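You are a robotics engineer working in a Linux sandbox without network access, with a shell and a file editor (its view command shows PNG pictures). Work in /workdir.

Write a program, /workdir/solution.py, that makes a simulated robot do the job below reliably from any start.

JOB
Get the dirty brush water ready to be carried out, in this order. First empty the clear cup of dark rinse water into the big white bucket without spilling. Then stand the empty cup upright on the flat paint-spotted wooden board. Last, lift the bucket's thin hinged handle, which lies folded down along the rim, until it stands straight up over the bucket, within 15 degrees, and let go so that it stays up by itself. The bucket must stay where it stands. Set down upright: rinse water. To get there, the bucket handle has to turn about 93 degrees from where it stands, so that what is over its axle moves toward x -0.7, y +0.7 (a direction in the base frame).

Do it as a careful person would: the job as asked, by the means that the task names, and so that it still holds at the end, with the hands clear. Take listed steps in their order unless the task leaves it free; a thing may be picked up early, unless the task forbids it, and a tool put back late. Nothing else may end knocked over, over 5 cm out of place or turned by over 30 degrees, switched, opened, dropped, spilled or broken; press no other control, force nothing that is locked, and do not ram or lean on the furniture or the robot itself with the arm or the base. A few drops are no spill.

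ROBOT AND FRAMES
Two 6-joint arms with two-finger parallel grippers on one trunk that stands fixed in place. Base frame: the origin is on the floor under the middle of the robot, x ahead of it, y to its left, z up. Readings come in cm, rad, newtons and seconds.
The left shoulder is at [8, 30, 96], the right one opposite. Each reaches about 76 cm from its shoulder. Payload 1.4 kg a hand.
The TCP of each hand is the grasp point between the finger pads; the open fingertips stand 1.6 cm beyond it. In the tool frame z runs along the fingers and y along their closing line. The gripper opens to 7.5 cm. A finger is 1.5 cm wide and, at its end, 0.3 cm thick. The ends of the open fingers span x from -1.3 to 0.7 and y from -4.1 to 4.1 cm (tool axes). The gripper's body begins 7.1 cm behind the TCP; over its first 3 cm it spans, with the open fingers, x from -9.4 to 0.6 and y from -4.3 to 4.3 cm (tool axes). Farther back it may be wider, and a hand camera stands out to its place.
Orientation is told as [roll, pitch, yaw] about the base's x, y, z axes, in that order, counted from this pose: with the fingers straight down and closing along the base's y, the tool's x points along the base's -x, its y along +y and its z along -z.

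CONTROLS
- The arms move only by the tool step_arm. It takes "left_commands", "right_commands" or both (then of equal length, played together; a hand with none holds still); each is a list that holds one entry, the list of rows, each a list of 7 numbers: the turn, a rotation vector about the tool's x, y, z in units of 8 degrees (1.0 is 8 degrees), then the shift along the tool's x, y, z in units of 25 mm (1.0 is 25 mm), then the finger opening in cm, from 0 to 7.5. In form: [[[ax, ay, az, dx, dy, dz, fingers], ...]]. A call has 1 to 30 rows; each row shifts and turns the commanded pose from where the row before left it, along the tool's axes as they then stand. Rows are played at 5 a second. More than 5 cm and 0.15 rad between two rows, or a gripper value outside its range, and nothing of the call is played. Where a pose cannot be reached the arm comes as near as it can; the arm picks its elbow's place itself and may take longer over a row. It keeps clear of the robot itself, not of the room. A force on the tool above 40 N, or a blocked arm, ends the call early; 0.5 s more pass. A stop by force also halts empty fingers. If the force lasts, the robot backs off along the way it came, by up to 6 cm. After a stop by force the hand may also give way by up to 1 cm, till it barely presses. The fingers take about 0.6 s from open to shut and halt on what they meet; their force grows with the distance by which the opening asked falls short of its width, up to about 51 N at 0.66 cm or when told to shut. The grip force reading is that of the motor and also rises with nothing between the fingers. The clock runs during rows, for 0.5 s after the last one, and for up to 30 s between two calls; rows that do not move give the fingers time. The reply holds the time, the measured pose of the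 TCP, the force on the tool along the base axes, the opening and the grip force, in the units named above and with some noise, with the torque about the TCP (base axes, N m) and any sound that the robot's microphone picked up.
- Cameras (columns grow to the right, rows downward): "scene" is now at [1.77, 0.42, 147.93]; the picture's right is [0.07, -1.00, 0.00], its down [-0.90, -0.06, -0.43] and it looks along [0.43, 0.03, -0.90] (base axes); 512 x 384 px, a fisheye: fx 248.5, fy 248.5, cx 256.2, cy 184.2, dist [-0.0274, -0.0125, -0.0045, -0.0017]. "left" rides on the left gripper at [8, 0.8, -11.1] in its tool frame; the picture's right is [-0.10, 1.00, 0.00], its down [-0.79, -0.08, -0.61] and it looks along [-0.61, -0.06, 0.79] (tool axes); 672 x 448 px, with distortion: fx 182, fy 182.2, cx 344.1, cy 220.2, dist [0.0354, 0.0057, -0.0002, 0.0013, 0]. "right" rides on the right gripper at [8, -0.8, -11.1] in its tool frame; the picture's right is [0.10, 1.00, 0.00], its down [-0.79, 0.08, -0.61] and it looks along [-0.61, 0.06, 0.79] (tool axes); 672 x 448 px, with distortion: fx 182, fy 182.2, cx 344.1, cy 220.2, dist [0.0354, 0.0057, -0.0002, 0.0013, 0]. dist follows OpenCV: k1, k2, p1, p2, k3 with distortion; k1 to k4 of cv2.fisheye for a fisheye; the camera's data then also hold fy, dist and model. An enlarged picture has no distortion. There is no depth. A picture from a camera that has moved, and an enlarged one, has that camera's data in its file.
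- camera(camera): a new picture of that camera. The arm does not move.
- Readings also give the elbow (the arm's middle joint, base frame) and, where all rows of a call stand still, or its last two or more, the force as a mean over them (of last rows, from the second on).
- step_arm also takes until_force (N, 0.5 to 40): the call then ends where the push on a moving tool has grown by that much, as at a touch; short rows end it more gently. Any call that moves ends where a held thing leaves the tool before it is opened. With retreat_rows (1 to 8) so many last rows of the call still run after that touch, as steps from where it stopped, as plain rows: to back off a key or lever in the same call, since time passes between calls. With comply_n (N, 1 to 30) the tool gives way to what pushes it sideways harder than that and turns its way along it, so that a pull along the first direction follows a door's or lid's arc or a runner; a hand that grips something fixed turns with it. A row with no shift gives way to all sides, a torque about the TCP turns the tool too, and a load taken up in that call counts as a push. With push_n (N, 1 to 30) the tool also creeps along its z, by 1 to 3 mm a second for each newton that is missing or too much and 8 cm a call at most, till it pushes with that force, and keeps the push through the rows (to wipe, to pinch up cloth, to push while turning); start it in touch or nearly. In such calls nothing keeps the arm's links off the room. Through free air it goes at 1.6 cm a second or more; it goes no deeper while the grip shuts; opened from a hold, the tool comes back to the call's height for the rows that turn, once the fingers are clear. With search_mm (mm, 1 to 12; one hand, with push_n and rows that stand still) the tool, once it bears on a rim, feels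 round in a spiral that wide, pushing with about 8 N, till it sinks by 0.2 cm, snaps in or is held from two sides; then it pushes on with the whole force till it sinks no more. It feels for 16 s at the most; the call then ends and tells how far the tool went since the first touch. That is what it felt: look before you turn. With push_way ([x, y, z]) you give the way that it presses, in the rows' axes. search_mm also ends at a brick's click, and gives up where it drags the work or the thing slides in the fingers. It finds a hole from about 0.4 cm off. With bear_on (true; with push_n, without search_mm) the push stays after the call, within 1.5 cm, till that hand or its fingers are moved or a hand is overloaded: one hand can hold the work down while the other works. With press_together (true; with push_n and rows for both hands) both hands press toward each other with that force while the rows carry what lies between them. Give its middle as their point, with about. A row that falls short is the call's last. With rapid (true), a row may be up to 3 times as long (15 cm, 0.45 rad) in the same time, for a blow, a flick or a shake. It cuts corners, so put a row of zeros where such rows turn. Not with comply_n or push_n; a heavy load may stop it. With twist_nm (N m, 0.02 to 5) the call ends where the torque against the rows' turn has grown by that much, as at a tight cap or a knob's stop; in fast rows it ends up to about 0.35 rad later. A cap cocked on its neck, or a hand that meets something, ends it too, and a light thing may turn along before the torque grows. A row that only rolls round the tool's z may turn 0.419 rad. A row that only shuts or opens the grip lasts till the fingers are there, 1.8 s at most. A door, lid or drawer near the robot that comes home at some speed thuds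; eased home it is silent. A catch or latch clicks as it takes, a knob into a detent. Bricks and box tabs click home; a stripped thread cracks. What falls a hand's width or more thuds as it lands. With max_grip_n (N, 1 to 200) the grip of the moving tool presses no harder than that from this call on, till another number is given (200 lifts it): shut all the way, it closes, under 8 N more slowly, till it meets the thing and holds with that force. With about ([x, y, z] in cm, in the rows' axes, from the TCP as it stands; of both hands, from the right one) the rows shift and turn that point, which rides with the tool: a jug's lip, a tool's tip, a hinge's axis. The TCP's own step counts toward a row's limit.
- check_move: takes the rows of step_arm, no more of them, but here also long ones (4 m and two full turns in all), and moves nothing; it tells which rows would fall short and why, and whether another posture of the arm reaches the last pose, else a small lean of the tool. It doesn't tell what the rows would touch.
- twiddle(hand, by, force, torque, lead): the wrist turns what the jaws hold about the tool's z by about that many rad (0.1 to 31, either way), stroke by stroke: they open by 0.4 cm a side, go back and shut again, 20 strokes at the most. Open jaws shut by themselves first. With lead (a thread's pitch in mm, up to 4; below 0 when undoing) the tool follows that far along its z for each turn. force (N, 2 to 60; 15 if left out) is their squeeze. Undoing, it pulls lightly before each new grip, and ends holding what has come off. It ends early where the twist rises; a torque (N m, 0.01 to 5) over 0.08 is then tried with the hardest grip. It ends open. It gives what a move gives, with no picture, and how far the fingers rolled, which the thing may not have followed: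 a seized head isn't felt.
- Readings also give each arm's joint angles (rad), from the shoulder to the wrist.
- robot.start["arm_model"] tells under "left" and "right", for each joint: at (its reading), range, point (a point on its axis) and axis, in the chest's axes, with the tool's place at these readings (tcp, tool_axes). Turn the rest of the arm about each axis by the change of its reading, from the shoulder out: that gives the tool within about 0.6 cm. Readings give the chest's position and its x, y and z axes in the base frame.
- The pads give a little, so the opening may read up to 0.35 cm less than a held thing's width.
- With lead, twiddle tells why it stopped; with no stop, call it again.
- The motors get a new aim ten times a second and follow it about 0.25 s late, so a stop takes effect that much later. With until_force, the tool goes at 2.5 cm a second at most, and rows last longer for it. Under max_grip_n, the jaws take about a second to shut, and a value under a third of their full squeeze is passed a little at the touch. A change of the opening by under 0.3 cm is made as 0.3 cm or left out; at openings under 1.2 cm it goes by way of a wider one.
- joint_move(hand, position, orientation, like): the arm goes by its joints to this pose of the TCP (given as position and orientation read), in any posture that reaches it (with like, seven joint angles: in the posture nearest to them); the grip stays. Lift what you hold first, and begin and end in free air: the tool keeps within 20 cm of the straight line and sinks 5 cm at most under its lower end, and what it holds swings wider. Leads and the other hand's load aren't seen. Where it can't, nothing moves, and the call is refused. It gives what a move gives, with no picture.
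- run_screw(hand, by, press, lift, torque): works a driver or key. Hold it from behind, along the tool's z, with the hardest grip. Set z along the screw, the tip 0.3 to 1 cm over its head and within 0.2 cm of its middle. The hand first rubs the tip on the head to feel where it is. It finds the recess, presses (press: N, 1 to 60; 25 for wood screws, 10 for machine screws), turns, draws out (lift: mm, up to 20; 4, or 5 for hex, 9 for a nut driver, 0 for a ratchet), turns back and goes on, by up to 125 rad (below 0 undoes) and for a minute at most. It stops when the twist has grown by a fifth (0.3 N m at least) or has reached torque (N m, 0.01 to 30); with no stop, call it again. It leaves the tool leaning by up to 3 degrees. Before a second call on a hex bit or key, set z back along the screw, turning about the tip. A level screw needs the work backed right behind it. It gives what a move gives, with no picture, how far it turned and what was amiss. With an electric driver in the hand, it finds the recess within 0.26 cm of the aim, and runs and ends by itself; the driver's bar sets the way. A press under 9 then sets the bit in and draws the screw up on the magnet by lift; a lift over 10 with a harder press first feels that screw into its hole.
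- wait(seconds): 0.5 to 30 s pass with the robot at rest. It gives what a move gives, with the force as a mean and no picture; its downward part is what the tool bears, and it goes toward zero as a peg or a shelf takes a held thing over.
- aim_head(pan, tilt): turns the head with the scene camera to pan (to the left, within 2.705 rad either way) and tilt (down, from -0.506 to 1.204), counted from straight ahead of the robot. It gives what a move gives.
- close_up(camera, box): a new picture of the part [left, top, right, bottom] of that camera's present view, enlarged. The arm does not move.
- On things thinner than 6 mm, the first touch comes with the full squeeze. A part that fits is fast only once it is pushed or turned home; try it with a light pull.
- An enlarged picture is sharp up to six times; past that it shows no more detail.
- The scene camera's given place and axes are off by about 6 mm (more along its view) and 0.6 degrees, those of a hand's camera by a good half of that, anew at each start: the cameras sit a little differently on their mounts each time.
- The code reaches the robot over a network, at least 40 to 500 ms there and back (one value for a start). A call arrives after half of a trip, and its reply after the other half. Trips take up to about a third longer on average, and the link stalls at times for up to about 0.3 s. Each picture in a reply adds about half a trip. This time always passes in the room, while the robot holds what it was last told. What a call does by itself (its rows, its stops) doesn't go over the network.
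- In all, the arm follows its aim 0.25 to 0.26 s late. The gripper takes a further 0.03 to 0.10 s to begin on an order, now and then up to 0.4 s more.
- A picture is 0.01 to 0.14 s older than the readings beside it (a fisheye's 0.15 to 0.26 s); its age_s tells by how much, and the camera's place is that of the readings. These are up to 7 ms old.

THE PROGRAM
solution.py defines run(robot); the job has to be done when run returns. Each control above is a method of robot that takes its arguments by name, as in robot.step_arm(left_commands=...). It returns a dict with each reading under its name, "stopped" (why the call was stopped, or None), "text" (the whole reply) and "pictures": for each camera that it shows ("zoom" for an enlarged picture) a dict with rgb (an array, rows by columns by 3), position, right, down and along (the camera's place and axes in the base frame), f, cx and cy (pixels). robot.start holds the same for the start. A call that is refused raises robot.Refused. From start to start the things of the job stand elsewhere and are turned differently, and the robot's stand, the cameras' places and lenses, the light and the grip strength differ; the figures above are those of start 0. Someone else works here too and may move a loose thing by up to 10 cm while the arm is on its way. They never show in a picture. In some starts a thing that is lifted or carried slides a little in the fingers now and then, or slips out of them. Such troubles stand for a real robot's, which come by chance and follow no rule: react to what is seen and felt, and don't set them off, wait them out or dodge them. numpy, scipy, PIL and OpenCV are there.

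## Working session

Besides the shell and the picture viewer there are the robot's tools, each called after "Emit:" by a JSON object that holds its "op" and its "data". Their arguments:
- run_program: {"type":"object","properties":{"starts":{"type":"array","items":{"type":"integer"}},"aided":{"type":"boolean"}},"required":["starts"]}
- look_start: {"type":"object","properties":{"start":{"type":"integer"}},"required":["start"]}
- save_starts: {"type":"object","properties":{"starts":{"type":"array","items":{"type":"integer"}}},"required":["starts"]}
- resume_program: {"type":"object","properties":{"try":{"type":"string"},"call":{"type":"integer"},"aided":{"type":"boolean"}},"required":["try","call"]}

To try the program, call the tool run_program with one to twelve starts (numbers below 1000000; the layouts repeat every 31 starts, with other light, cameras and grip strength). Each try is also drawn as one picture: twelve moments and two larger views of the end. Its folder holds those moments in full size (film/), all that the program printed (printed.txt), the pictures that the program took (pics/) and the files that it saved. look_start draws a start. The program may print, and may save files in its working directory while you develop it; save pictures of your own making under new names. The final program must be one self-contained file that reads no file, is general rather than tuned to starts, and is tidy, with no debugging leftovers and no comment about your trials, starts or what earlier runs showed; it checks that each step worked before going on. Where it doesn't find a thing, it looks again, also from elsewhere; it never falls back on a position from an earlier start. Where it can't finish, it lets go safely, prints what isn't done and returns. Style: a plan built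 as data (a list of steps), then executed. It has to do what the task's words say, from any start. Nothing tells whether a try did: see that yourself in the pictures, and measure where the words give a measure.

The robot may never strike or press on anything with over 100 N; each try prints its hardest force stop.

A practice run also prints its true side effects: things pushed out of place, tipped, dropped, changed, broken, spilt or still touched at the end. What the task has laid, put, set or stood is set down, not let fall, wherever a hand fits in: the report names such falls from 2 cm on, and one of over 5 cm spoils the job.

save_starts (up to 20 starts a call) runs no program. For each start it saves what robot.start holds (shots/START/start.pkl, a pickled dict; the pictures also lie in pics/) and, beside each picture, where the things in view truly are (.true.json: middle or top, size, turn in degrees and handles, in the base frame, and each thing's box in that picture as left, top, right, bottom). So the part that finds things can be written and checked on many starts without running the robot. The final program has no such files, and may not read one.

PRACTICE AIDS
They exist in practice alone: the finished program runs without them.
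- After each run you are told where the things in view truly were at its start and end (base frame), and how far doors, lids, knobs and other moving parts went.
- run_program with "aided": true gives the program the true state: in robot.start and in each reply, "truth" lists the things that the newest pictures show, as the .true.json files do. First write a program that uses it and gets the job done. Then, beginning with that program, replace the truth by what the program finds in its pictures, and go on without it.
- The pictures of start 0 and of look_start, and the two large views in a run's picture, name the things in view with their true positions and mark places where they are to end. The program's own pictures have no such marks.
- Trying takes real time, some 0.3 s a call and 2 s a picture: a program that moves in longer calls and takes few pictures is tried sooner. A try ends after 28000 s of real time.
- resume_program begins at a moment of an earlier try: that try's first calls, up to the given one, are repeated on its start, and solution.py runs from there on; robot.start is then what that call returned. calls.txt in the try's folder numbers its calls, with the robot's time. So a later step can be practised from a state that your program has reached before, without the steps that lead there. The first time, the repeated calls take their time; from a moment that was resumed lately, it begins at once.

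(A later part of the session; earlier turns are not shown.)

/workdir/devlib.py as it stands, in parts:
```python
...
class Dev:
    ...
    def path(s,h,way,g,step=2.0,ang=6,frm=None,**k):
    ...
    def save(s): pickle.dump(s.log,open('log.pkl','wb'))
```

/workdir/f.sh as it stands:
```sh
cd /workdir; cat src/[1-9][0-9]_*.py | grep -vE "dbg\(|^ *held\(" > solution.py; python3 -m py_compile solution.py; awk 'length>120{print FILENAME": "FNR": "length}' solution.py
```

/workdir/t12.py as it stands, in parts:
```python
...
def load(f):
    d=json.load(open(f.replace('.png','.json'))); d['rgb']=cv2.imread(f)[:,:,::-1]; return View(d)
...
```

```bash
cd /workdir && sh f.sh && cp solution.py final_038.py && diff final_030.py solution.py; grep -n "dbg\|held(\|truth\|open(" solution.py
```

```text
624c624,625
< GRIP_FORCE = 9.0  # newtons, gentle on the thin cup
---
> POURING_DEPTH = 0.5  # the hand reaches this much farther round a cup that it is going to tip
> CUP_SQUEEZE, WIRE_SQUEEZE = 13.0, 9.0  # newtons, gentle on the thin cup and the bucket's rim
636,637c637,638
< def beside_cup(foot, heading, back=GRIP_BACK, up=GRIP_HEIGHT):
<     """The hand's pose so far behind and above a cup's foot; by default, the pose that grips the cup."""
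---
> def beside_cup(foot, heading, back, up=GRIP_HEIGHT):
>     """The hand's pose so far behind and above a cup's foot."""
806c807
<     def take_cup(self, arm):
---
>     def take_cup(self, arm, back=GRIP_BACK):
827,828c828,829
<         arm.settle(*beside_cup(foot, heading), across)
<         arm.grip(0, max_grip_n=GRIP_FORCE)
---
>         arm.settle(*beside_cup(foot, heading, back), across)
>         arm.grip(0, max_grip_n=CUP_SQUEEZE)
833a835,837
>     def take_full_cup(self, arm):
>         self.take_cup(arm, GRIP_BACK - POURING_DEPTH)
> 
938c942
<         despite_slip(arm.grip, 1.0, max_grip_n=GRIP_FORCE)
---
>         despite_slip(arm.grip, 1.0, max_grip_n=WIRE_SQUEEZE)
981c985
<     ("empty the cup into the bucket", "right", [Job.take_cup, Job.carry_to_bucket, Job.pour]),
---
>     ("empty the cup into the bucket", "right", [Job.take_full_cup, Job.carry_to_bucket, Job.pour]),
```

Emit:
{"op": "run_program", "data": {"starts": [200,201,202,203,204,205,206,207,208,209,210,211]}}

```text
start 200: the program ran to its end; ended at 181 s after 135 calls; force stops 0; side effects: none; picture: runs/038_start200/film.png
truly, at the start (base frame, cm): rinse water cup middle [52.3, -37.3, 81.0], turned -59.0 degrees; bucket middle [60.0, -8.0, 89.2], turned 45.0 degrees; drying board middle [56.0, 18.0, 76.3], turned 0.0 degrees; used paper towel middle [52.5, -61.0, 76.4], its own corners [[61.8, -57.1, 76.9], [45.2, -54.5, 76.0], [43.3, -65.1, 76.4], [59.8, -67.6, 76.3]], 100% lying open; single doorway tile middle [73.0, 27.5, 78.9], turned -90.0 degrees; grey floor tile middle [73.0, 19.0, 76.4], turned -85.0 degrees; palette lid middle [62.9, -45.3, 76.9], turned -90.0 degrees; overhead camera middle [64.6, -44.0, 102.7], turned to -35.0 degrees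 (shut -35.0, open 35.0); fine paint brush middle [68.8, -61.0, 76.3], turned 86.0 degrees; primed floor tile middle [81.5, 27.0, 76.4], turned -89.0 degrees; corner doorway tile middle [71.5, -49.2, 78.9], turned 160.0 degrees; coiled steel cable middle [50.3, -92.0, 105.7]; bare floor tile middle [81.5, 19.0, 76.3], turned -93.0 degrees
truly, at the end (base frame, cm): rinse water cup middle [55.8, 17.9, 81.6], turned -37.0 degrees; bucket middle [60.0, -8.0, 89.2], turned 45.0 degrees; drying board middle [56.0, 18.0, 76.3], turned 0.0 degrees; bucket handle middle [60.2, -8.2, 113.8], turned to 1.3 degrees (shut 93.0, open -93.0); overhead camera middle [64.6, -44.0, 102.7], turned to -35.0 degrees (shut -35.0, open 35.0); used paper towel middle [52.5, -61.0, 76.4], its own corners [[61.8, -57.1, 76.9], [45.2, -54.5, 76.0], [43.3, -65.1, 76.4], [59.8, -67.6, 76.3]], 100% lying open; palette lid middle [62.9, -45.3, 76.9], turned -90.0 degrees
truly, parts that move: overhead camera turns from -35 (shut) to 35 (open) degrees: -35 at the start, -35 to -35 on the way, -35 at the end; bucket handle turns from 93 (shut) to -93 (open) degrees: 93 at the start, 1.3 to 93 on the way, 1.3 at the end; overhead camera record key slides from 0 (shut) to 2 (open) mm: -0 at the start, -0 to -0 on the way, -0 at the end

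start 201: the program ran to its end; ended at 182 s after 138 calls; force stops 0; side effects: none; picture: runs/038_start201/film.png
truly, at the start (base frame, cm): rinse water cup middle [51.2, -25.5, 81.0], turned -121.0 degrees; bucket middle [55.0, 2.0, 89.2], turned 45.0 degrees; drying board middle [51.0, 28.0, 76.3], turned 0.0 degrees; bucket handle middle [64.4, -7.4, 99.8], turned to 93.0 degrees (shut 93.0, open -93.0); palette lid middle [57.9, -35.3, 76.9], turned -90.0 degrees; overhead camera middle [59.6, -34.0, 102.7], turned to -35.0 degrees (shut -35.0, open 35.0); used paper towel middle [47.5, -51.0, 76.4], its own corners [[56.8, -47.1, 76.9], [40.2, -44.5, 76.0], [38.3, -55.1, 76.4], [54.8, -57.6, 76.3]], 100% lying open; grey floor tile middle [68.0, 29.0, 76.4], turned -85.0 degrees; corner doorway tile middle [66.5, -39.2, 78.9], turned 160.0 degrees; single doorway tile middle [68.0, 37.5, 78.9], turned -90.0 degrees; fine paint brush middle [63.8, -51.0, 76.3], turned 86.0 degrees; bare floor tile middle [76.5, 29.0, 76.3], turned -93.0 degrees; primed floor tile middle [76.5, 37.0, 76.4], turned -89.0 degrees; castle grey paint bottle cap middle [69.5, -59.5, 87.5], turned -150.0 degrees; castle grey paint bottle middle [69.5, -59.5, 81.2], turned -150.0 degrees
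truly, at the end (base frame, cm): rinse water cup middle [51.6, 27.2, 81.6], turned -104.0 degrees; bucket middle [55.0, 2.0, 89.2], turned 45.0 degrees; drying board middle [51.0, 28.0, 76.3], turned 0.0 degrees; bucket handle middle [55.2, 1.8, 113.8], turned to 1.4 degrees (shut 93.0, open -93.0); used paper towel middle [47.5, -51.0, 76.4], its own corners [[56.8, -47.1, 76.9], [40.2, -44.5, 76.0], [38.3, -55.1, 76.4], [54.8, -57.6, 76.3]], 100% lying open; overhead camera middle [59.6, -34.0, 102.7], turned to -35.0 degrees (shut -35.0, open 35.0); coiled steel cable middle [45.3, -82.0, 105.7]; palette lid middle [57.9, -35.3, 76.9], turned -90.0 degrees
truly, parts that move: bucket handle turns from 93 (shut) to -93 (open) degrees: 93 at the start, 1.4 to 93 on the way, 1.4 at the end; overhead camera turns from -35 (shut) to 35 (open) degrees: -35 at the start, -35 to -35 on the way, -35 at the end; overhead camera record key slides from 0 (shut) to 2 (open) mm: -0 at the start, -0 to -0 on the way, -0 at the end

start 202: the program ran to its end; ended at 146 s after 137 calls; force stops 0; side effects: none; picture: runs/038_start202/film.png
truly, at the start (base frame, cm): rinse water cup middle [46.2, -31.9, 81.0], turned 1.0 degrees; bucket middle [55.0, 2.0, 89.2], turned 45.0 degrees; drying board middle [51.0, 28.0, 76.3], turned 0.0 degrees; bucket handle middle [64.4, -7.4, 99.8], turned to 93.0 degrees (shut 93.0, open -93.0); palette lid middle [57.9, -35.3, 76.9], turned -90.0 degrees; overhead camera middle [59.6, -34.0, 102.7], turned to -35.0 degrees (shut -35.0, open 35.0); used paper towel middle [47.5, -51.0, 76.4], its own corners [[56.8, -47.1, 76.9], [40.2, -44.5, 76.0], [38.3, -55.1, 76.4], [54.8, -57.6, 76.3]], 100% lying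 open; corner doorway tile middle [66.5, -39.2, 78.9], turned 160.0 degrees; grey floor tile middle [68.0, 29.0, 76.4], turned -85.0 degrees; single doorway tile middle [68.0, 37.5, 78.9], turned -90.0 degrees; fine paint brush middle [63.8, -51.0, 76.3], turned 86.0 degrees; bare floor tile middle [76.5, 29.0, 76.3], turned -93.0 degrees; primed floor tile middle [76.5, 37.0, 76.4], turned -89.0 degrees; castle grey paint bottle cap middle [69.5, -59.5, 87.5], turned -150.0 degrees; castle grey paint bottle middle [69.5, -59.5, 81.2], turned -150.0 degrees
truly, at the end (base frame, cm): rinse water cup middle [50.9, 28.1, 81.6], turned 17.0 degrees; bucket middle [55.0, 2.0, 89.2], turned 45.0 degrees; drying board middle [51.0, 28.0, 76.3], turned 0.0 degrees; bucket handle middle [54.8, 2.2, 113.8], turned to -1.2 degrees (shut 93.0, open -93.0); used paper towel middle [47.5, -51.0, 76.4], its own corners [[56.8, -47.1, 76.9], [40.2, -44.5, 76.0], [38.3, -55.1, 76.4], [54.8, -57.6, 76.3]], 100% lying open; overhead camera middle [59.6, -34.0, 102.7], turned to -35.0 degrees (shut -35.0, open 35.0); coiled steel cable middle [45.3, -82.0, 105.7]; palette lid middle [57.9, -35.3, 76.9], turned -90.0 degrees; fine paint brush middle [63.8, -51.0, 76.3], turned 86.0 degrees
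truly, parts that move: bucket handle turns from 93 (shut) to -93 (open) degrees: 93 at the start, -1.2 to 93 on the way, -1.2 at the end; overhead camera turns from -35 (shut) to 35 (open) degrees: -35 at the start, -35 to -35 on the way, -35 at the end; overhead camera record key slides from 0 (shut) to 2 (open) mm: -0 at the start, -0 to -0 on the way, -0 at the end

start 203: the program ran to its end; ended at 168 s after 138 calls; force stops 0; side effects: none; picture: runs/038_start203/film.png
truly, at the start (base frame, cm): rinse water cup middle [42.4, -40.2, 81.0], turned -140.0 degrees; bucket middle [50.0, -3.0, 89.2], turned 45.0 degrees; drying board middle [46.7, 23.6, 76.3], turned -179.0 degrees; bucket handle middle [59.4, -12.4, 99.8], turned to 93.0 degrees (shut 93.0, open -93.0); used paper towel middle [42.5, -56.0, 76.4], its own corners [[51.8, -52.1, 76.9], [35.2, -49.5, 76.0], [33.3, -60.1, 76.4], [49.8, -62.6, 76.3]], 100% lying open; single doorway tile middle [63.0, 32.5, 78.9], turned -90.0 degrees; grey floor tile middle [63.0, 24.0, 76.4], turned -85.0 degrees; palette lid middle [52.9, -40.3, 76.9], turned -90.0 degrees; fine paint brush middle [58.8, -56.0, 76.3], turned 86.0 degrees; primed floor tile middle [71.5, 32.0, 76.4], turned -89.0 degrees; bare floor tile middle [71.5, 24.0, 76.3], turned -93.0 degrees; overhead camera middle [54.6, -39.0, 102.7], turned to -35.0 degrees (shut -35.0, open 35.0); corner doorway tile middle [61.5, -44.2, 78.9], turned 160.0 degrees; coiled steel cable middle [40.3, -87.0, 105.7]; red basecoat brush middle [71.5, 41.8, 76.4], turned 5.0 degrees; castle grey paint bottle middle [64.5, -64.5, 81.2], turned -150.0 degrees
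truly, at the end (base frame, cm): rinse water cup middle [47.6, 22.8, 81.6], turned -111.0 degrees; bucket middle [50.0, -3.0, 89.2], turned 45.0 degrees; drying board middle [46.7, 23.6, 76.3], turned -179.0 degrees; bucket handle middle [49.8, -2.8, 113.8], turned to -1.4 degrees (shut 93.0, open -93.0); overhead camera middle [54.6, -39.0, 102.7], turned to -35.0 degrees (shut -35.0, open 35.0); used paper towel middle [42.5, -56.0, 76.4], its own corners [[51.8, -52.1, 76.9], [35.2, -49.5, 76.0], [33.3, -60.1, 76.4], [49.8, -62.6, 76.3]], 100% lying open; palette lid middle [52.9, -40.3, 76.9], turned -90.0 degrees; corner doorway tile middle [61.5, -44.2, 78.9], turned 160.0 degrees; fine paint brush middle [58.8, -56.0, 76.3], turned 86.0 degrees; coiled steel cable middle [40.3, -87.0, 105.7]; single doorway tile middle [63.0, 32.5, 78.9], turned -90.0 degrees; castle grey paint bottle cap middle [64.5, -64.5, 87.5], turned -150.0 degrees
truly, parts that move: bucket handle turns from 93 (shut) to -93 (open) degrees: 93 at the start, -1.4 to 93 on the way, -1.4 at the end; overhead camera turns from -35 (shut) to 35 (open) degrees: -35 at the start, -35 to -35 on the way, -35 at the end; overhead camera record key slides from 0 (shut) to 2 (open) mm: -0 at the start, -0 to -0 on the way, -0 at the end

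start 204: the program ran to its end; ended at 191 s after 158 calls; force stops 0; side effects: none; picture: runs/038_start204/film.png
truly, at the start (base frame, cm): rinse water cup middle [48.2, -40.1, 81.0], turned 158.0 degrees; bucket middle [55.0, -3.0, 89.2], turned 45.0 degrees; drying board middle [51.5, 23.8, 76.3], turned -178.0 degrees; bucket handle middle [64.4, -12.4, 99.8], turned to 93.0 degrees (shut 93.0, open -93.0); used paper towel middle [47.5, -56.0, 76.4], its own corners [[56.8, -52.1, 76.9], [40.2, -49.5, 76.0], [38.3, -60.1, 76.4], [54.8, -62.6, 76.3]], 100% lying open; single doorway tile middle [68.0, 32.5, 78.9], turned -90.0 degrees; grey floor tile middle [68.0, 24.0, 76.4], turned -85.0 degrees; palette lid middle [57.9, -40.3, 76.9], turned -90.0 degrees; fine paint brush middle [63.8, -56.0, 76.3], turned 86.0 degrees; overhead camera middle [59.6, -39.0, 102.7], turned to -35.0 degrees (shut -35.0, open 35.0); coiled steel cable middle [45.3, -87.0, 105.7]; primed floor tile middle [76.5, 32.0, 76.4], turned -89.0 degrees; bare floor tile middle [76.5, 24.0, 76.3], turned -93.0 degrees; corner doorway tile middle [66.5, -44.2, 78.9], turned 160.0 degrees; castle grey paint bottle middle [69.5, -64.5, 81.2], turned -150.0 degrees; red basecoat brush middle [76.5, 41.8, 76.4], turned 5.0 degrees
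truly, at the end (base frame, cm): rinse water cup middle [51.6, 23.9, 81.6], turned -170.0 degrees; bucket middle [55.0, -3.0, 89.2], turned 45.0 degrees; drying board middle [51.5, 23.8, 76.3], turned -178.0 degrees; bucket handle middle [55.2, -3.2, 113.8], turned to 1.2 degrees (shut 93.0, open -93.0); overhead camera middle [59.6, -39.0, 102.7], turned to -35.0 degrees (shut -35.0, open 35.0); used paper towel middle [47.5, -56.0, 76.4], its own corners [[56.8, -52.1, 76.9], [40.2, -49.5, 76.0], [38.3, -60.1, 76.4], [54.8, -62.6, 76.3]], 100% lying open; palette lid middle [57.9, -40.3, 76.9], turned -90.0 degrees; fine paint brush middle [63.8, -56.0, 76.3], turned 86.0 degrees; coiled steel cable middle [45.3, -87.0, 105.7]; corner doorway tile middle [66.5, -44.2, 78.9], turned 160.0 degrees
truly, parts that move: bucket handle turns from 93 (shut) to -93 (open) degrees: 93 at the start, 1.2 to 93 on the way, 1.2 at the end; overhead camera turns from -35 (shut) to 35 (open) degrees: -35 at the start, -35 to -35 on the way, -35 at the end; overhead camera record key slides from 0 (shut) to 2 (open) mm: -0 at the start, -0 to -0 on the way, -0 at the end
stand the cup on the board: the cup has moved

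start 205: the program ran to its end; ended at 152 s after 139 calls; force stops 0; side effects: none; picture: runs/038_start205/film.png
truly, at the start (base frame, cm): rinse water cup middle [63.7, -29.7, 81.0], turned 34.0 degrees; bucket middle [60.0, -3.0, 89.2], turned 45.0 degrees; drying board middle [56.0, 23.0, 76.3], turned 0.0 degrees; bucket handle middle [69.4, -12.4, 99.8], turned to 93.0 degrees (shut 93.0, open -93.0); palette lid middle [62.9, -40.3, 76.9], turned -90.0 degrees; overhead camera middle [64.6, -39.0, 102.7], turned to -35.0 degrees (shut -35.0, open 35.0); used paper towel middle [52.5, -56.0, 76.4], its own corners [[61.8, -52.1, 76.9], [45.2, -49.5, 76.0], [43.3, -60.1, 76.4], [59.8, -62.6, 76.3]], 100% lying open; single doorway tile middle [73.0, 32.5, 78.9], turned -90.0 degrees; grey floor tile middle [73.0, 24.0, 76.4], turned -85.0 degrees; corner doorway tile middle [71.5, -44.2, 78.9], turned 160.0 degrees; fine paint brush middle [68.8, -56.0, 76.3], turned 86.0 degrees; primed floor tile middle [81.5, 32.0, 76.4], turned -89.0 degrees; bare floor tile middle [81.5, 24.0, 76.3], turned -93.0 degrees
truly, at the end (base frame, cm): rinse water cup middle [56.8, 22.8, 81.6], turned 36.0 degrees; bucket middle [60.0, -3.0, 89.2], turned 45.0 degrees; drying board middle [56.0, 23.0, 76.3], turned 0.0 degrees; bucket handle middle [60.0, -3.0, 113.8], turned to -0.0 degrees (shut 93.0, open -93.0); used paper towel middle [52.5, -56.0, 76.4], its own corners [[61.8, -52.1, 76.9], [45.2, -49.5, 76.0], [43.3, -60.1, 76.4], [59.8, -62.6, 76.3]], 100% lying open; overhead camera middle [64.6, -39.0, 102.7], turned to -35.0 degrees (shut -35.0, open 35.0); palette lid middle [62.9, -40.3, 76.9], turned -90.0 degrees
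truly, parts that move: bucket handle turns from 93 (shut) to -93 (open) degrees: 93 at the start, -0 to 93 on the way, -0 at the end; overhead camera turns from -35 (shut) to 35 (open) degrees: -35 at the start, -35 to -35 on the way, -35 at the end; overhead camera record key slides from 0 (shut) to 2 (open) mm: -0 at the start, -0 to -0 on the way, -0 at the end

start 206: the program ran to its end; ended at 156 s after 140 calls; force stops 0; side effects: none; picture: runs/038_start206/film.png
truly, at the start (base frame, cm): rinse water cup middle [47.8, -37.1, 81.0], turned 110.0 degrees; bucket middle [55.0, -3.0, 89.2], turned 45.0 degrees; drying board middle [51.0, 23.0, 76.3], turned 0.0 degrees; bucket handle middle [64.4, -12.4, 99.8], turned to 93.0 degrees (shut 93.0, open -93.0); used paper towel middle [47.5, -56.0, 76.4], its own corners [[56.8, -52.1, 76.9], [40.2, -49.5, 76.0], [38.3, -60.1, 76.4], [54.8, -62.6, 76.3]], 100% lying open; single doorway tile middle [68.0, 32.5, 78.9], turned -90.0 degrees; grey floor tile middle [68.0, 24.0, 76.4], turned -85.0 degrees; palette lid middle [57.9, -40.3, 76.9], turned -90.0 degrees; fine paint brush middle [63.8, -56.0, 76.3], turned 86.0 degrees; overhead camera middle [59.6, -39.0, 102.7], turned to -35.0 degrees (shut -35.0, open 35.0); coiled steel cable middle [45.3, -87.0, 105.7]; primed floor tile middle [76.5, 32.0, 76.4], turned -89.0 degrees; bare floor tile middle [76.5, 24.0, 76.3], turned -93.0 degrees; corner doorway tile middle [66.5, -44.2, 78.9], turned 160.0 degrees; red basecoat brush middle [76.5, 41.8, 76.4], turned 5.0 degrees; castle grey paint bottle middle [69.5, -64.5, 81.2], turned -150.0 degrees
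truly, at the end (base frame, cm): rinse water cup middle [51.0, 23.2, 81.6], turned 129.0 degrees; bucket middle [55.0, -3.0, 89.2], turned 45.0 degrees; drying board middle [51.0, 23.0, 76.3], turned 0.0 degrees; bucket handle middle [54.8, -2.8, 113.8], turned to -1.1 degrees (shut 93.0, open -93.0); overhead camera middle [59.6, -39.0, 102.7], turned to -35.0 degrees (shut -35.0, open 35.0); used paper towel middle [47.5, -56.0, 76.4], its own corners [[56.8, -52.1, 76.9], [40.2, -49.5, 76.0], [38.3, -60.1, 76.4], [54.8, -62.6, 76.3]], 100% lying open; palette lid middle [57.9, -40.3, 76.9], turned -90.0 degrees; coiled steel cable middle [45.3, -87.0, 105.7]
truly, parts that move: bucket handle turns from 93 (shut) to -93 (open) degrees: 93 at the start, -4.4 to 93 on the way, -1.1 at the end; overhead camera turns from -35 (shut) to 35 (open) degrees: -35 at the start, -35 to -35 on the way, -35 at the end; overhead camera record key slides from 0 (shut) to 2 (open) mm: -0 at the start, -0 to -0 on the way, -0 at the end

start 207: the program ran to its end; ended at 153 s after 145 calls; force stops 0; side effects: none; picture: runs/038_start207/film.png
truly, at the start (base frame, cm): rinse water cup middle [48.1, -27.6, 81.0], turned -3.0 degrees; bucket middle [55.0, 2.0, 89.2], turned 45.0 degrees; drying board middle [51.0, 28.0, 76.3], turned 0.0 degrees; bucket handle middle [64.4, -7.4, 99.8], turned to 93.0 degrees (shut 93.0, open -93.0); palette lid middle [57.9, -35.3, 76.9], turned -90.0 degrees; overhead camera middle [59.6, -34.0, 102.7], turned to -35.0 degrees (shut -35.0, open 35.0); used paper towel middle [47.5, -51.0, 76.4], its own corners [[56.8, -47.1, 76.9], [40.2, -44.5, 76.0], [38.3, -55.1, 76.4], [54.8, -57.6, 76.3]], 100%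 lying open; corner doorway tile middle [66.5, -39.2, 78.9], turned 160.0 degrees; grey floor tile middle [68.0, 29.0, 76.4], turned -85.0 degrees; single doorway tile middle [68.0, 37.5, 78.9], turned -90.0 degrees; fine paint brush middle [63.8, -51.0, 76.3], turned 86.0 degrees; bare floor tile middle [76.5, 29.0, 76.3], turned -93.0 degrees; primed floor tile middle [76.5, 37.0, 76.4], turned -89.0 degrees; castle grey paint bottle cap middle [69.5, -59.5, 87.5], turned -150.0 degrees; castle grey paint bottle middle [69.5, -59.5, 81.2], turned -150.0 degrees
truly, at the end (base frame, cm): rinse water cup middle [50.7, 27.4, 81.6], turned -18.0 degrees; bucket middle [55.0, 2.0, 89.2], turned 45.0 degrees; drying board middle [51.0, 28.0, 76.3], turned 0.0 degrees; bucket handle middle [54.8, 2.2, 113.8], turned to -1.5 degrees (shut 93.0, open -93.0); used paper towel middle [47.5, -51.0, 76.4], its own corners [[56.8, -47.1, 76.9], [40.2, -44.5, 76.0], [38.3, -55.1, 76.4], [54.8, -57.6, 76.3]], 100% lying open; overhead camera middle [59.6, -34.0, 102.7], turned to -35.0 degrees (shut -35.0, open 35.0); palette lid middle [57.9, -35.3, 76.9], turned -90.0 degrees; coiled steel cable middle [45.3, -82.0, 105.7]; fine paint brush middle [63.8, -51.0, 76.3], turned 86.0 degrees; corner doorway tile middle [66.5, -39.2, 78.9], turned 160.0 degrees
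truly, parts that move: bucket handle turns from 93 (shut) to -93 (open) degrees: 93 at the start, -1.5 to 93 on the way, -1.5 at the end; overhead camera turns from -35 (shut) to 35 (open) degrees: -35 at the start, -35 to -35 on the way, -35 at the end; overhead camera record key slides from 0 (shut) to 2 (open) mm: -0 at the start, -0 to -0 on the way, -0 at the end

start 208: the program ran to its end; ended at 166 s after 166 calls; force stops 0; side effects: none; picture: runs/038_start208/film.png
truly, at the start (base frame, cm): rinse water cup middle [46.1, -37.9, 81.0], turned -32.0 degrees; bucket middle [55.0, -3.0, 89.2], turned 45.0 degrees; drying board middle [51.0, 23.0, 76.3], turned 0.0 degrees; bucket handle middle [64.4, -12.4, 99.8], turned to 93.0 degrees (shut 93.0, open -93.0); used paper towel middle [47.5, -56.0, 76.4], its own corners [[56.8, -52.1, 76.9], [40.2, -49.5, 76.0], [38.3, -60.1, 76.4], [54.8, -62.6, 76.3]], 100% lying open; single doorway tile middle [68.0, 32.5, 78.9], turned -90.0 degrees; grey floor tile middle [68.0, 24.0, 76.4], turned -85.0 degrees; palette lid middle [57.9, -40.3, 76.9], turned -90.0 degrees; fine paint brush middle [63.8, -56.0, 76.3], turned 86.0 degrees; coiled steel cable middle [45.3, -87.0, 105.7]; overhead camera middle [59.6, -39.0, 102.7], turned to -35.0 degrees (shut -35.0, open 35.0); primed floor tile middle [76.5, 32.0, 76.4], turned -89.0 degrees; bare floor tile middle [76.5, 24.0, 76.3], turned -93.0 degrees; corner doorway tile middle [66.5, -44.2, 78.9], turned 160.0 degrees; castle grey paint bottle cap middle [69.5, -64.5, 87.5], turned -150.0 degrees; castle grey paint bottle middle [69.5, -64.5, 81.2], turned -150.0 degrees
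truly, at the end (base frame, cm): rinse water cup middle [50.6, 23.4, 81.6], turned -7.0 degrees; bucket middle [55.0, -3.0, 89.2], turned 45.0 degrees; drying board middle [51.0, 23.0, 76.3], turned 0.0 degrees; bucket handle middle [54.9, -2.9, 113.8], turned to -0.8 degrees (shut 93.0, open -93.0); overhead camera middle [59.6, -39.0, 102.7], turned to -35.0 degrees (shut -35.0, open 35.0); used paper towel middle [47.5, -56.0, 76.4], its own corners [[56.8, -52.1, 76.9], [40.2, -49.5, 76.0], [38.3, -60.1, 76.4], [54.8, -62.6, 76.3]], 100% lying open; palette lid middle [57.9, -40.3, 76.9], turned -90.0 degrees; coiled steel cable middle [45.3, -87.0, 105.7]
truly, parts that move: bucket handle turns from 93 (shut) to -93 (open) degrees: 93 at the start, -4.7 to 93 on the way, -0.8 at the end; overhead camera turns from -35 (shut) to 35 (open) degrees: -35 at the start, -35 to -35 on the way, -35 at the end; overhead camera record key slides from 0 (shut) to 2 (open) mm: -0 at the start, -0 to -0 on the way, -0 at the end
stand the cup on the board: the cup has moved

start 209: the program ran to its end; ended at 155 s after 133 calls; force stops 0; side effects: none; picture: runs/038_start209/film.png
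truly, at the start (base frame, cm): rinse water cup middle [47.0, -35.0, 81.0], turned -69.0 degrees; bucket middle [55.0, 2.0, 89.2], turned 45.0 degrees; drying board middle [51.0, 28.0, 76.3], turned 0.0 degrees; bucket handle middle [64.4, -7.4, 99.8], turned to 93.0 degrees (shut 93.0, open -93.0); used paper towel middle [47.5, -51.0, 76.4], its own corners [[56.8, -47.1, 76.9], [40.2, -44.5, 76.0], [38.3, -55.1, 76.4], [54.8, -57.6, 76.3]], 100% lying open; grey floor tile middle [68.0, 29.0, 76.4], turned -85.0 degrees; single doorway tile middle [68.0, 37.5, 78.9], turned -90.0 degrees; fine paint brush middle [63.8, -51.0, 76.3], turned 86.0 degrees; palette lid middle [57.9, -35.3, 76.9], turned -90.0 degrees; coiled steel cable middle [45.3, -82.0, 105.7]; overhead camera middle [59.6, -34.0, 102.7], turned to -35.0 degrees (shut -35.0, open 35.0); castle grey paint bottle cap middle [69.5, -59.5, 87.5], turned -150.0 degrees; castle grey paint bottle middle [69.5, -59.5, 81.2], turned -150.0 degrees; bare floor tile middle [76.5, 29.0, 76.3], turned -93.0 degrees; corner doorway tile middle [66.5, -39.2, 78.9], turned 160.0 degrees; primed floor tile middle [76.5, 37.0, 76.4], turned -89.0 degrees
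truly, at the end (base frame, cm): rinse water cup middle [51.0, 28.0, 81.6], turned -64.0 degrees; bucket middle [55.0, 2.0, 89.2], turned 45.0 degrees; drying board middle [51.0, 28.0, 76.3], turned 0.0 degrees; bucket handle middle [55.1, 1.9, 113.8], turned to 0.7 degrees (shut 93.0, open -93.0); used paper towel middle [47.5, -51.0, 76.4], its own corners [[56.8, -47.1, 76.9], [40.2, -44.5, 76.0], [38.3, -55.1, 76.4], [54.8, -57.6, 76.3]], 100% lying open; overhead camera middle [59.6, -34.0, 102.7], turned to -35.0 degrees (shut -35.0, open 35.0); coiled steel cable middle [45.3, -82.0, 105.7]; palette lid middle [57.9, -35.3, 76.9], turned -90.0 degrees; fine paint brush middle [63.8, -51.0, 76.3], turned 86.0 degrees
truly, parts that move: bucket handle turns from 93 (shut) to -93 (open) degrees: 93 at the start, 0.7 to 93 on the way, 0.7 at the end; overhead camera turns from -35 (shut) to 35 (open) degrees: -35 at the start, -35 to -35 on the way, -35 at the end; overhead camera record key slides from 0 (shut) to 2 (open) mm: -0 at the start, -0 to -0 on the way, -0 at the end

start 210: the program ran to its end; ended at 172 s after 138 calls; force stops 0; side effects: none; picture: runs/038_start210/film.png
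truly, at the start (base frame, cm): rinse water cup middle [55.3, -31.0, 81.0], turned -54.0 degrees; bucket middle [55.0, -3.0, 89.2], turned 45.0 degrees; drying board middle [51.0, 23.0, 76.3], turned 0.0 degrees; bucket handle middle [64.4, -12.4, 99.8], turned to 93.0 degrees (shut 93.0, open -93.0); used paper towel middle [47.5, -56.0, 76.4], its own corners [[56.8, -52.1, 76.9], [40.2, -49.5, 76.0], [38.3, -60.1, 76.4], [54.8, -62.6, 76.3]], 100% lying open; single doorway tile middle [68.0, 32.5, 78.9], turned -90.0 degrees; grey floor tile middle [68.0, 24.0, 76.4], turned -85.0 degrees; palette lid middle [57.9, -40.3, 76.9], turned -90.0 degrees; fine paint brush middle [63.8, -56.0, 76.3], turned 86.0 degrees; overhead camera middle [59.6, -39.0, 102.7], turned to -35.0 degrees (shut -35.0, open 35.0); primed floor tile middle [76.5, 32.0, 76.4], turned -89.0 degrees; bare floor tile middle [76.5, 24.0, 76.3], turned -93.0 degrees; corner doorway tile middle [66.5, -44.2, 78.9], turned 160.0 degrees; castle grey paint bottle cap middle [69.5, -64.5, 87.5], turned -150.0 degrees; castle grey paint bottle middle [69.5, -64.5, 81.2], turned -150.0 degrees
truly, at the end (base frame, cm): rinse water cup middle [51.6, 22.8, 81.6], turned -42.0 degrees; bucket middle [55.0, -3.0, 89.2], turned 45.0 degrees; drying board middle [51.0, 23.0, 76.3], turned 0.0 degrees; bucket handle middle [55.2, -3.2, 113.8], turned to 1.5 degrees (shut 93.0, open -93.0); overhead camera middle [59.6, -39.0, 102.7], turned to -35.0 degrees (shut -35.0, open 35.0); used paper towel middle [47.5, -56.0, 76.4], its own corners [[56.8, -52.1, 76.9], [40.2, -49.5, 76.0], [38.3, -60.1, 76.4], [54.8, -62.6, 76.3]], 100% lying open; palette lid middle [57.9, -40.3, 76.9], turned -90.0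 degrees; coiled steel cable middle [45.3, -87.0, 105.7]
truly, parts that move: bucket handle turns from 93 (shut) to -93 (open) degrees: 93 at the start, 1.5 to 93 on the way, 1.5 at the end; overhead camera turns from -35 (shut) to 35 (open) degrees: -35 at the start, -35 to -35 on the way, -35 at the end; overhead camera record key slides from 0 (shut) to 2 (open) mm: -0 at the start, -0 to -0 on the way, -0 at the end

start 211: the program ran to its end; ended at 155 s after 138 calls; force stops 0; side effects: none; picture: runs/038_start211/film.png
truly, at the start (base frame, cm): rinse water cup middle [48.8, -35.0, 81.0], turned -11.0 degrees; bucket middle [55.0, -3.0, 89.2], turned 45.0 degrees; drying board middle [51.0, 23.0, 76.3], turned 0.0 degrees; bucket handle middle [64.4, -12.4, 99.8], turned to 93.0 degrees (shut 93.0, open -93.0); used paper towel middle [47.5, -56.0, 76.4], its own corners [[56.8, -52.1, 76.9], [40.2, -49.5, 76.0], [38.3, -60.1, 76.4], [54.8, -62.6, 76.3]], 100% lying open; single doorway tile middle [68.0, 32.5, 78.9], turned -90.0 degrees; grey floor tile middle [68.0, 24.0, 76.4], turned -85.0 degrees; palette lid middle [57.9, -40.3, 76.9], turned -90.0 degrees; fine paint brush middle [63.8, -56.0, 76.3], turned 86.0 degrees; overhead camera middle [59.6, -39.0, 102.7], turned to -35.0 degrees (shut -35.0, open 35.0); coiled steel cable middle [45.3, -87.0, 105.7]; primed floor tile middle [76.5, 32.0, 76.4], turned -89.0 degrees; bare floor tile middle [76.5, 24.0, 76.3], turned -93.0 degrees; corner doorway tile middle [66.5, -44.2, 78.9], turned 160.0 degrees; castle grey paint bottle cap middle [69.5, -64.5, 87.5], turned -150.0 degrees; castle grey paint bottle middle [69.5, -64.5, 81.2], turned -150.0 degrees
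truly, at the end (base frame, cm): rinse water cup middle [50.8, 23.0, 81.6], turned 10.0 degrees; bucket middle [55.0, -3.0, 89.2], turned 45.0 degrees; drying board middle [51.0, 23.0, 76.3], turned 0.0 degrees; bucket handle middle [54.9, -2.9, 113.8], turned to -0.9 degrees (shut 93.0, open -93.0); overhead camera middle [59.6, -39.0, 102.7], turned to -35.0 degrees (shut -35.0, open 35.0); used paper towel middle [47.5, -56.0, 76.4], its own corners [[56.8, -52.1, 76.9], [40.2, -49.5, 76.0], [38.3, -60.1, 76.4], [54.8, -62.6, 76.3]], 100% lying open; palette lid middle [57.9, -40.3, 76.9], turned -90.0 degrees; fine paint brush middle [63.8, -56.0, 76.3], turned 86.0 degrees; corner doorway tile middle [66.5, -44.2, 78.9], turned 160.0 degrees; coiled steel cable middle [45.3, -87.0, 105.7]
truly, parts that move: bucket handle turns from 93 (shut) to -93 (open) degrees: 93 at the start, -0.9 to 93 on the way, -0.9 at the end; overhead camera turns from -35 (shut) to 35 (open) degrees: -35 at the start, -35 to -35 on the way, -35 at the end; overhead camera record key slides from 0 (shut) to 2 (open) mm: -0 at the start, -0 to -0 on the way, -0 at the end
```

```bash
cd /workdir && ls runs/038_start204 runs/038_start204/film; ls runs/038_start204/pics | grep png | tr '\n' ' '; sed -n 55,100p runs/038_start204/calls.txt | cut -c1-130
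```

```text
runs/038_start204:
calls.txt
film
film.png
pics
printed.txt
solution.py

runs/038_start204/film:
00_0s.png
01_10s.png
02_27s.png
03_46s.png
04_65s.png
05_77s.png
06_94s.png
07_108s.png
08_127s.png
09_143s.png
10_176s.png
11_191s.png
000_left.png 000_right.png 000_scene.png 006_scene.png 007_zoom.png 008_zoom.png 009_zoom.png 010_zoom.png 011_zoom.png 012_zoom.png 013_zoom.png 014_zoom.png 015_zoom.png 016_zoom.png 019_right.png 020_right.png 021_zoom.png 022_zoom.png 023_zoom.png 024_zoom.png 025_zoom.png 028_zoom.png 029_zoom.png 032_zoom.png 033_zoom.png 039_zoom.png 040_zoom.png 043_zoom.png 044_zoom.png 051_zoom.png 073_zoom.png 074_zoom.png 075_zoom.png 076_zoom.png 077_zoom.png 078_zoom.png 081_left.png 082_left.png 083_zoom.png 084_zoom.png 085_zoom.png 086_zoom.png 087_zoom.png 091_zoom.png 092_zoom.png 097_zoom.png 098_zoom.png 099_zoom.png 100_zoom.png 101_zoom.png 102_zoom.png 105_left.png 106_zoom.png 107_zoom.png 108_zoom.png 109_zoom.png 110_zoom.png 114_zoom.png 115_zoom.png 117_zoom.png 118_zoom.png 127_zoom.png 144_zoom.png 145_zoom.png 146_zoom.png 147_zoom.png 148_zoom.png 149_zoom.png 150_zoom.png 151_zoom.png 152_zoom.png 153_zoom.png 157_zoom.png 159_zoom.png 162_zoom.png 173_zoom.png 175_zoom.png 178_zoom.png 183_zoom.png 55 69.8 s step_arm
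56 71.0 s step_arm
57 72.7 s step_arm
58 75.2 s step_arm
59 77.1 s step_arm
60 82.8 s step_arm
61 83.0 s close_up
62 83.4 s close_up
63 83.8 s close_up
64 84.3 s close_up
65 84.6 s close_up
66 85.1 s close_up
67 88.4 s step_arm
68 88.6 s camera
69 89.0 s camera
70 89.3 s close_up
71 89.7 s close_up
72 90.0 s close_up
73 90.8 s close_up
74 91.1 s close_up
75 93.7 s step_arm
76 94.6 s step_arm
77 94.8 s close_up
78 95.1 s close_up
79 97.3 s step_arm
80 98.2 s step_arm
81 101.5 s step_arm
82 101.7 s close_up
83 102.1 s close_up
84 102.5 s close_up
85 102.9 s close_up
86 103.3 s close_up
87 103.7 s close_up
88 107.6 s step_arm
89 107.8 s camera
90 108.2 s close_up
91 108.6 s close_up
92 108.9 s close_up
93 110.1 s close_up
94 110.5 s close_up
95 113.1 s step_arm
96 114.0 s step_arm
97 114.2 s close_up
98 114.5 s close_up
99 116.6 s step_arm
100 116.8 s close_up
```

View /workdir/runs/038_start204/film.png

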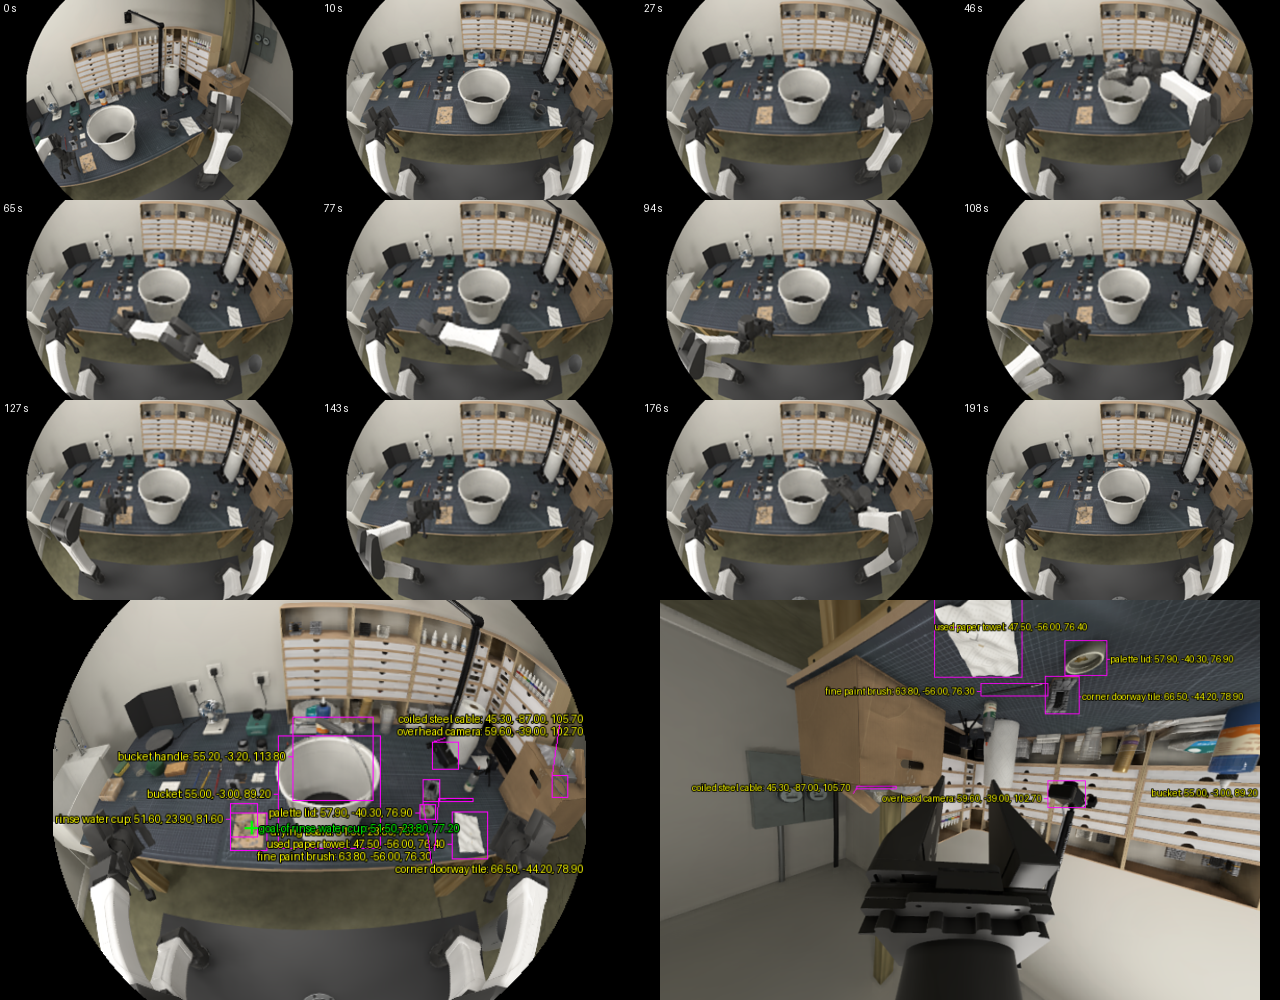

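```bash
cd /workdir && cat > /tmp/mont.py <<'E'
import glob, json, os, numpy as np
from PIL import Image, ImageDraw
def zooms(d): return sorted(glob.glob(d+'/pics/*_zoom.png'))
def num(p): return int(os.path.basename(p)[:3])
tiles=[]
for s in range(200,212):
    z=zooms(f'runs/038_start{s}'); n=[num(p) for p in z]
    runs=[]; cur=[0]
    for i in range(1,len(n)):
        if n[i]==n[i-1]+1: cur.append(i)
        else: runs.append(cur); cur=[i]
    runs.append(cur)
    r=[r for r in runs if len(r)>=9][-1]
    tiles.append((f'{s} cup',z[r[6]]))
for s in range(200,212): tiles.append((f'{s} end',zooms(f'runs/038_start{s}')[-1]))
tiles+= [('204 before','runs/038_start204/pics/087_zoom.png'),('204 after','runs/038_start204/pics/092_zoom.png')]
z=zooms('runs/038_start208'); lefts=[num(p) for p in sorted(glob.glob('runs/038_start208/pics/*_left.png'))]
c=[p for p in z if lefts[2]<num(p)<lefts[3]]; print(lefts,[num(p) for p in c])
tiles+=[('208 before',c[-9]),('208 after',c[-7])]
W=250; im=Image.new('RGB',(6*W,5*W))
for i,(t,p) in enumerate(tiles):
    a=Image.open(p).convert('RGB'); a.thumbnail((W,W)); ImageDraw.Draw(a).text((3,3),t,fill=(255,255,0)); im.paste(a,(i%6*W,i//6*W))
im.save('/tmp/m038.png')
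E
python3 /tmp/mont.py
```

```text
[0, 83, 84, 107] [85, 86, 87, 89, 90, 93, 94, 99, 100, 101, 102, 103, 104]
```

View /tmp/m038.png

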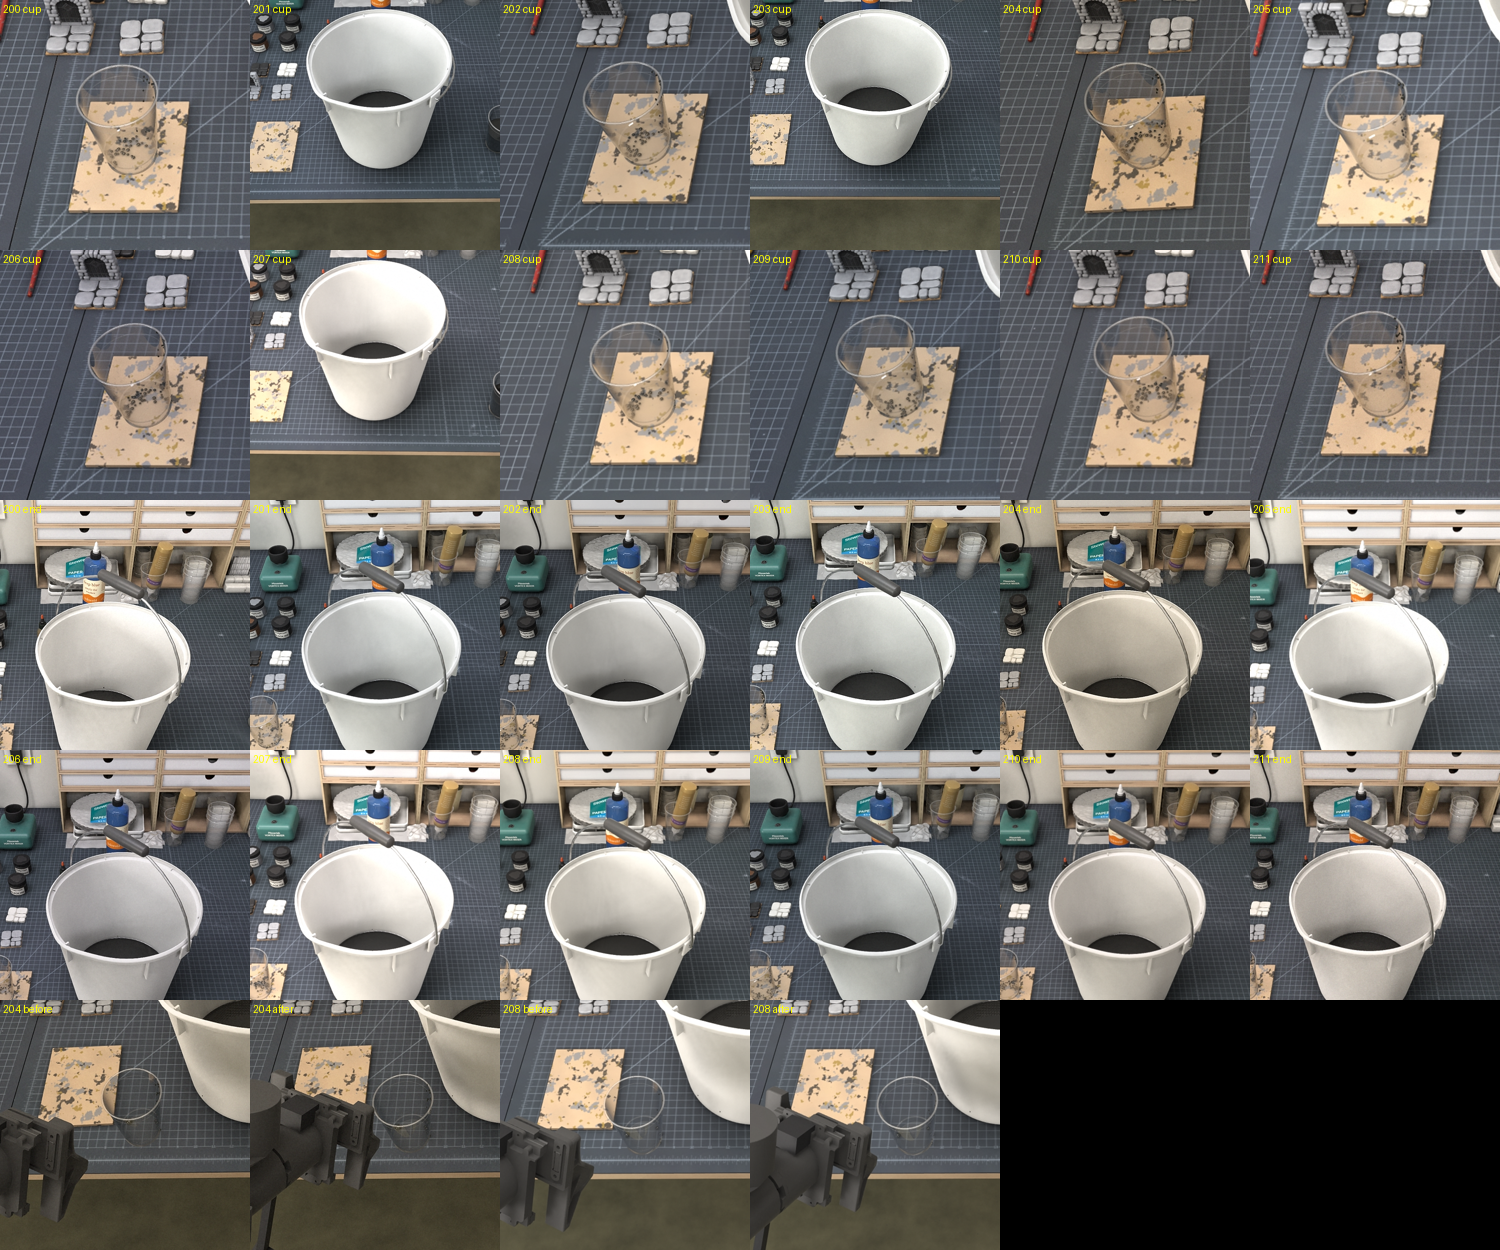

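```bash
cd /workdir && cmp solution.py final_038.py && cat > /tmp/mont2.py <<'E'
import glob, json, os, numpy as np
from PIL import Image, ImageDraw
tiles=[('204 before','runs/038_start204/pics/087_zoom.png'),('204 after','runs/038_start204/pics/092_zoom.png'),('204 hand','runs/038_start204/pics/091_zoom.png'),
('208 before','runs/038_start208/pics/090_zoom.png'),('208 after','runs/038_start208/pics/094_zoom.png'),('208 hand','runs/038_start208/pics/093_zoom.png')]
for s,c in ((201,[51.6,27.2,81.6]),(203,[47.6,22.8,81.6]),(207,[50.7,27.4,81.6])):
    best=[]
    for p in sorted(glob.glob(f'runs/038_start{s}/pics/*_zoom.png')):
        if int(os.path.basename(p)[:3])<100: continue
        j=json.load(open(p[:-4]+'.json')); pos=np.array(j['position']); 
        if pos[2]<140: continue
        d=np.array(c)-pos; d/=np.linalg.norm(d); best.append((d@np.array(j['along'])/np.linalg.norm(j['along']),p))
    tiles.append((f'{s} cup',max(best)[1]))
W=430; im=Image.new('RGB',(3*W,3*W))
for i,(t,p) in enumerate(tiles):
    a=Image.open(p).convert('RGB'); a=a.resize((W,W))
    if i<6: a=Image.fromarray((255*(np.array(a)/255)**0.6).astype('uint8'))
    ImageDraw.Draw(a).text((3,3),t,fill=(255,255,0)); im.paste(a,(i%3*W,i//3*W))
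im.save('/tmp/m038b.png')
E
python3 /tmp/mont2.py
```

```text
(no output)
```

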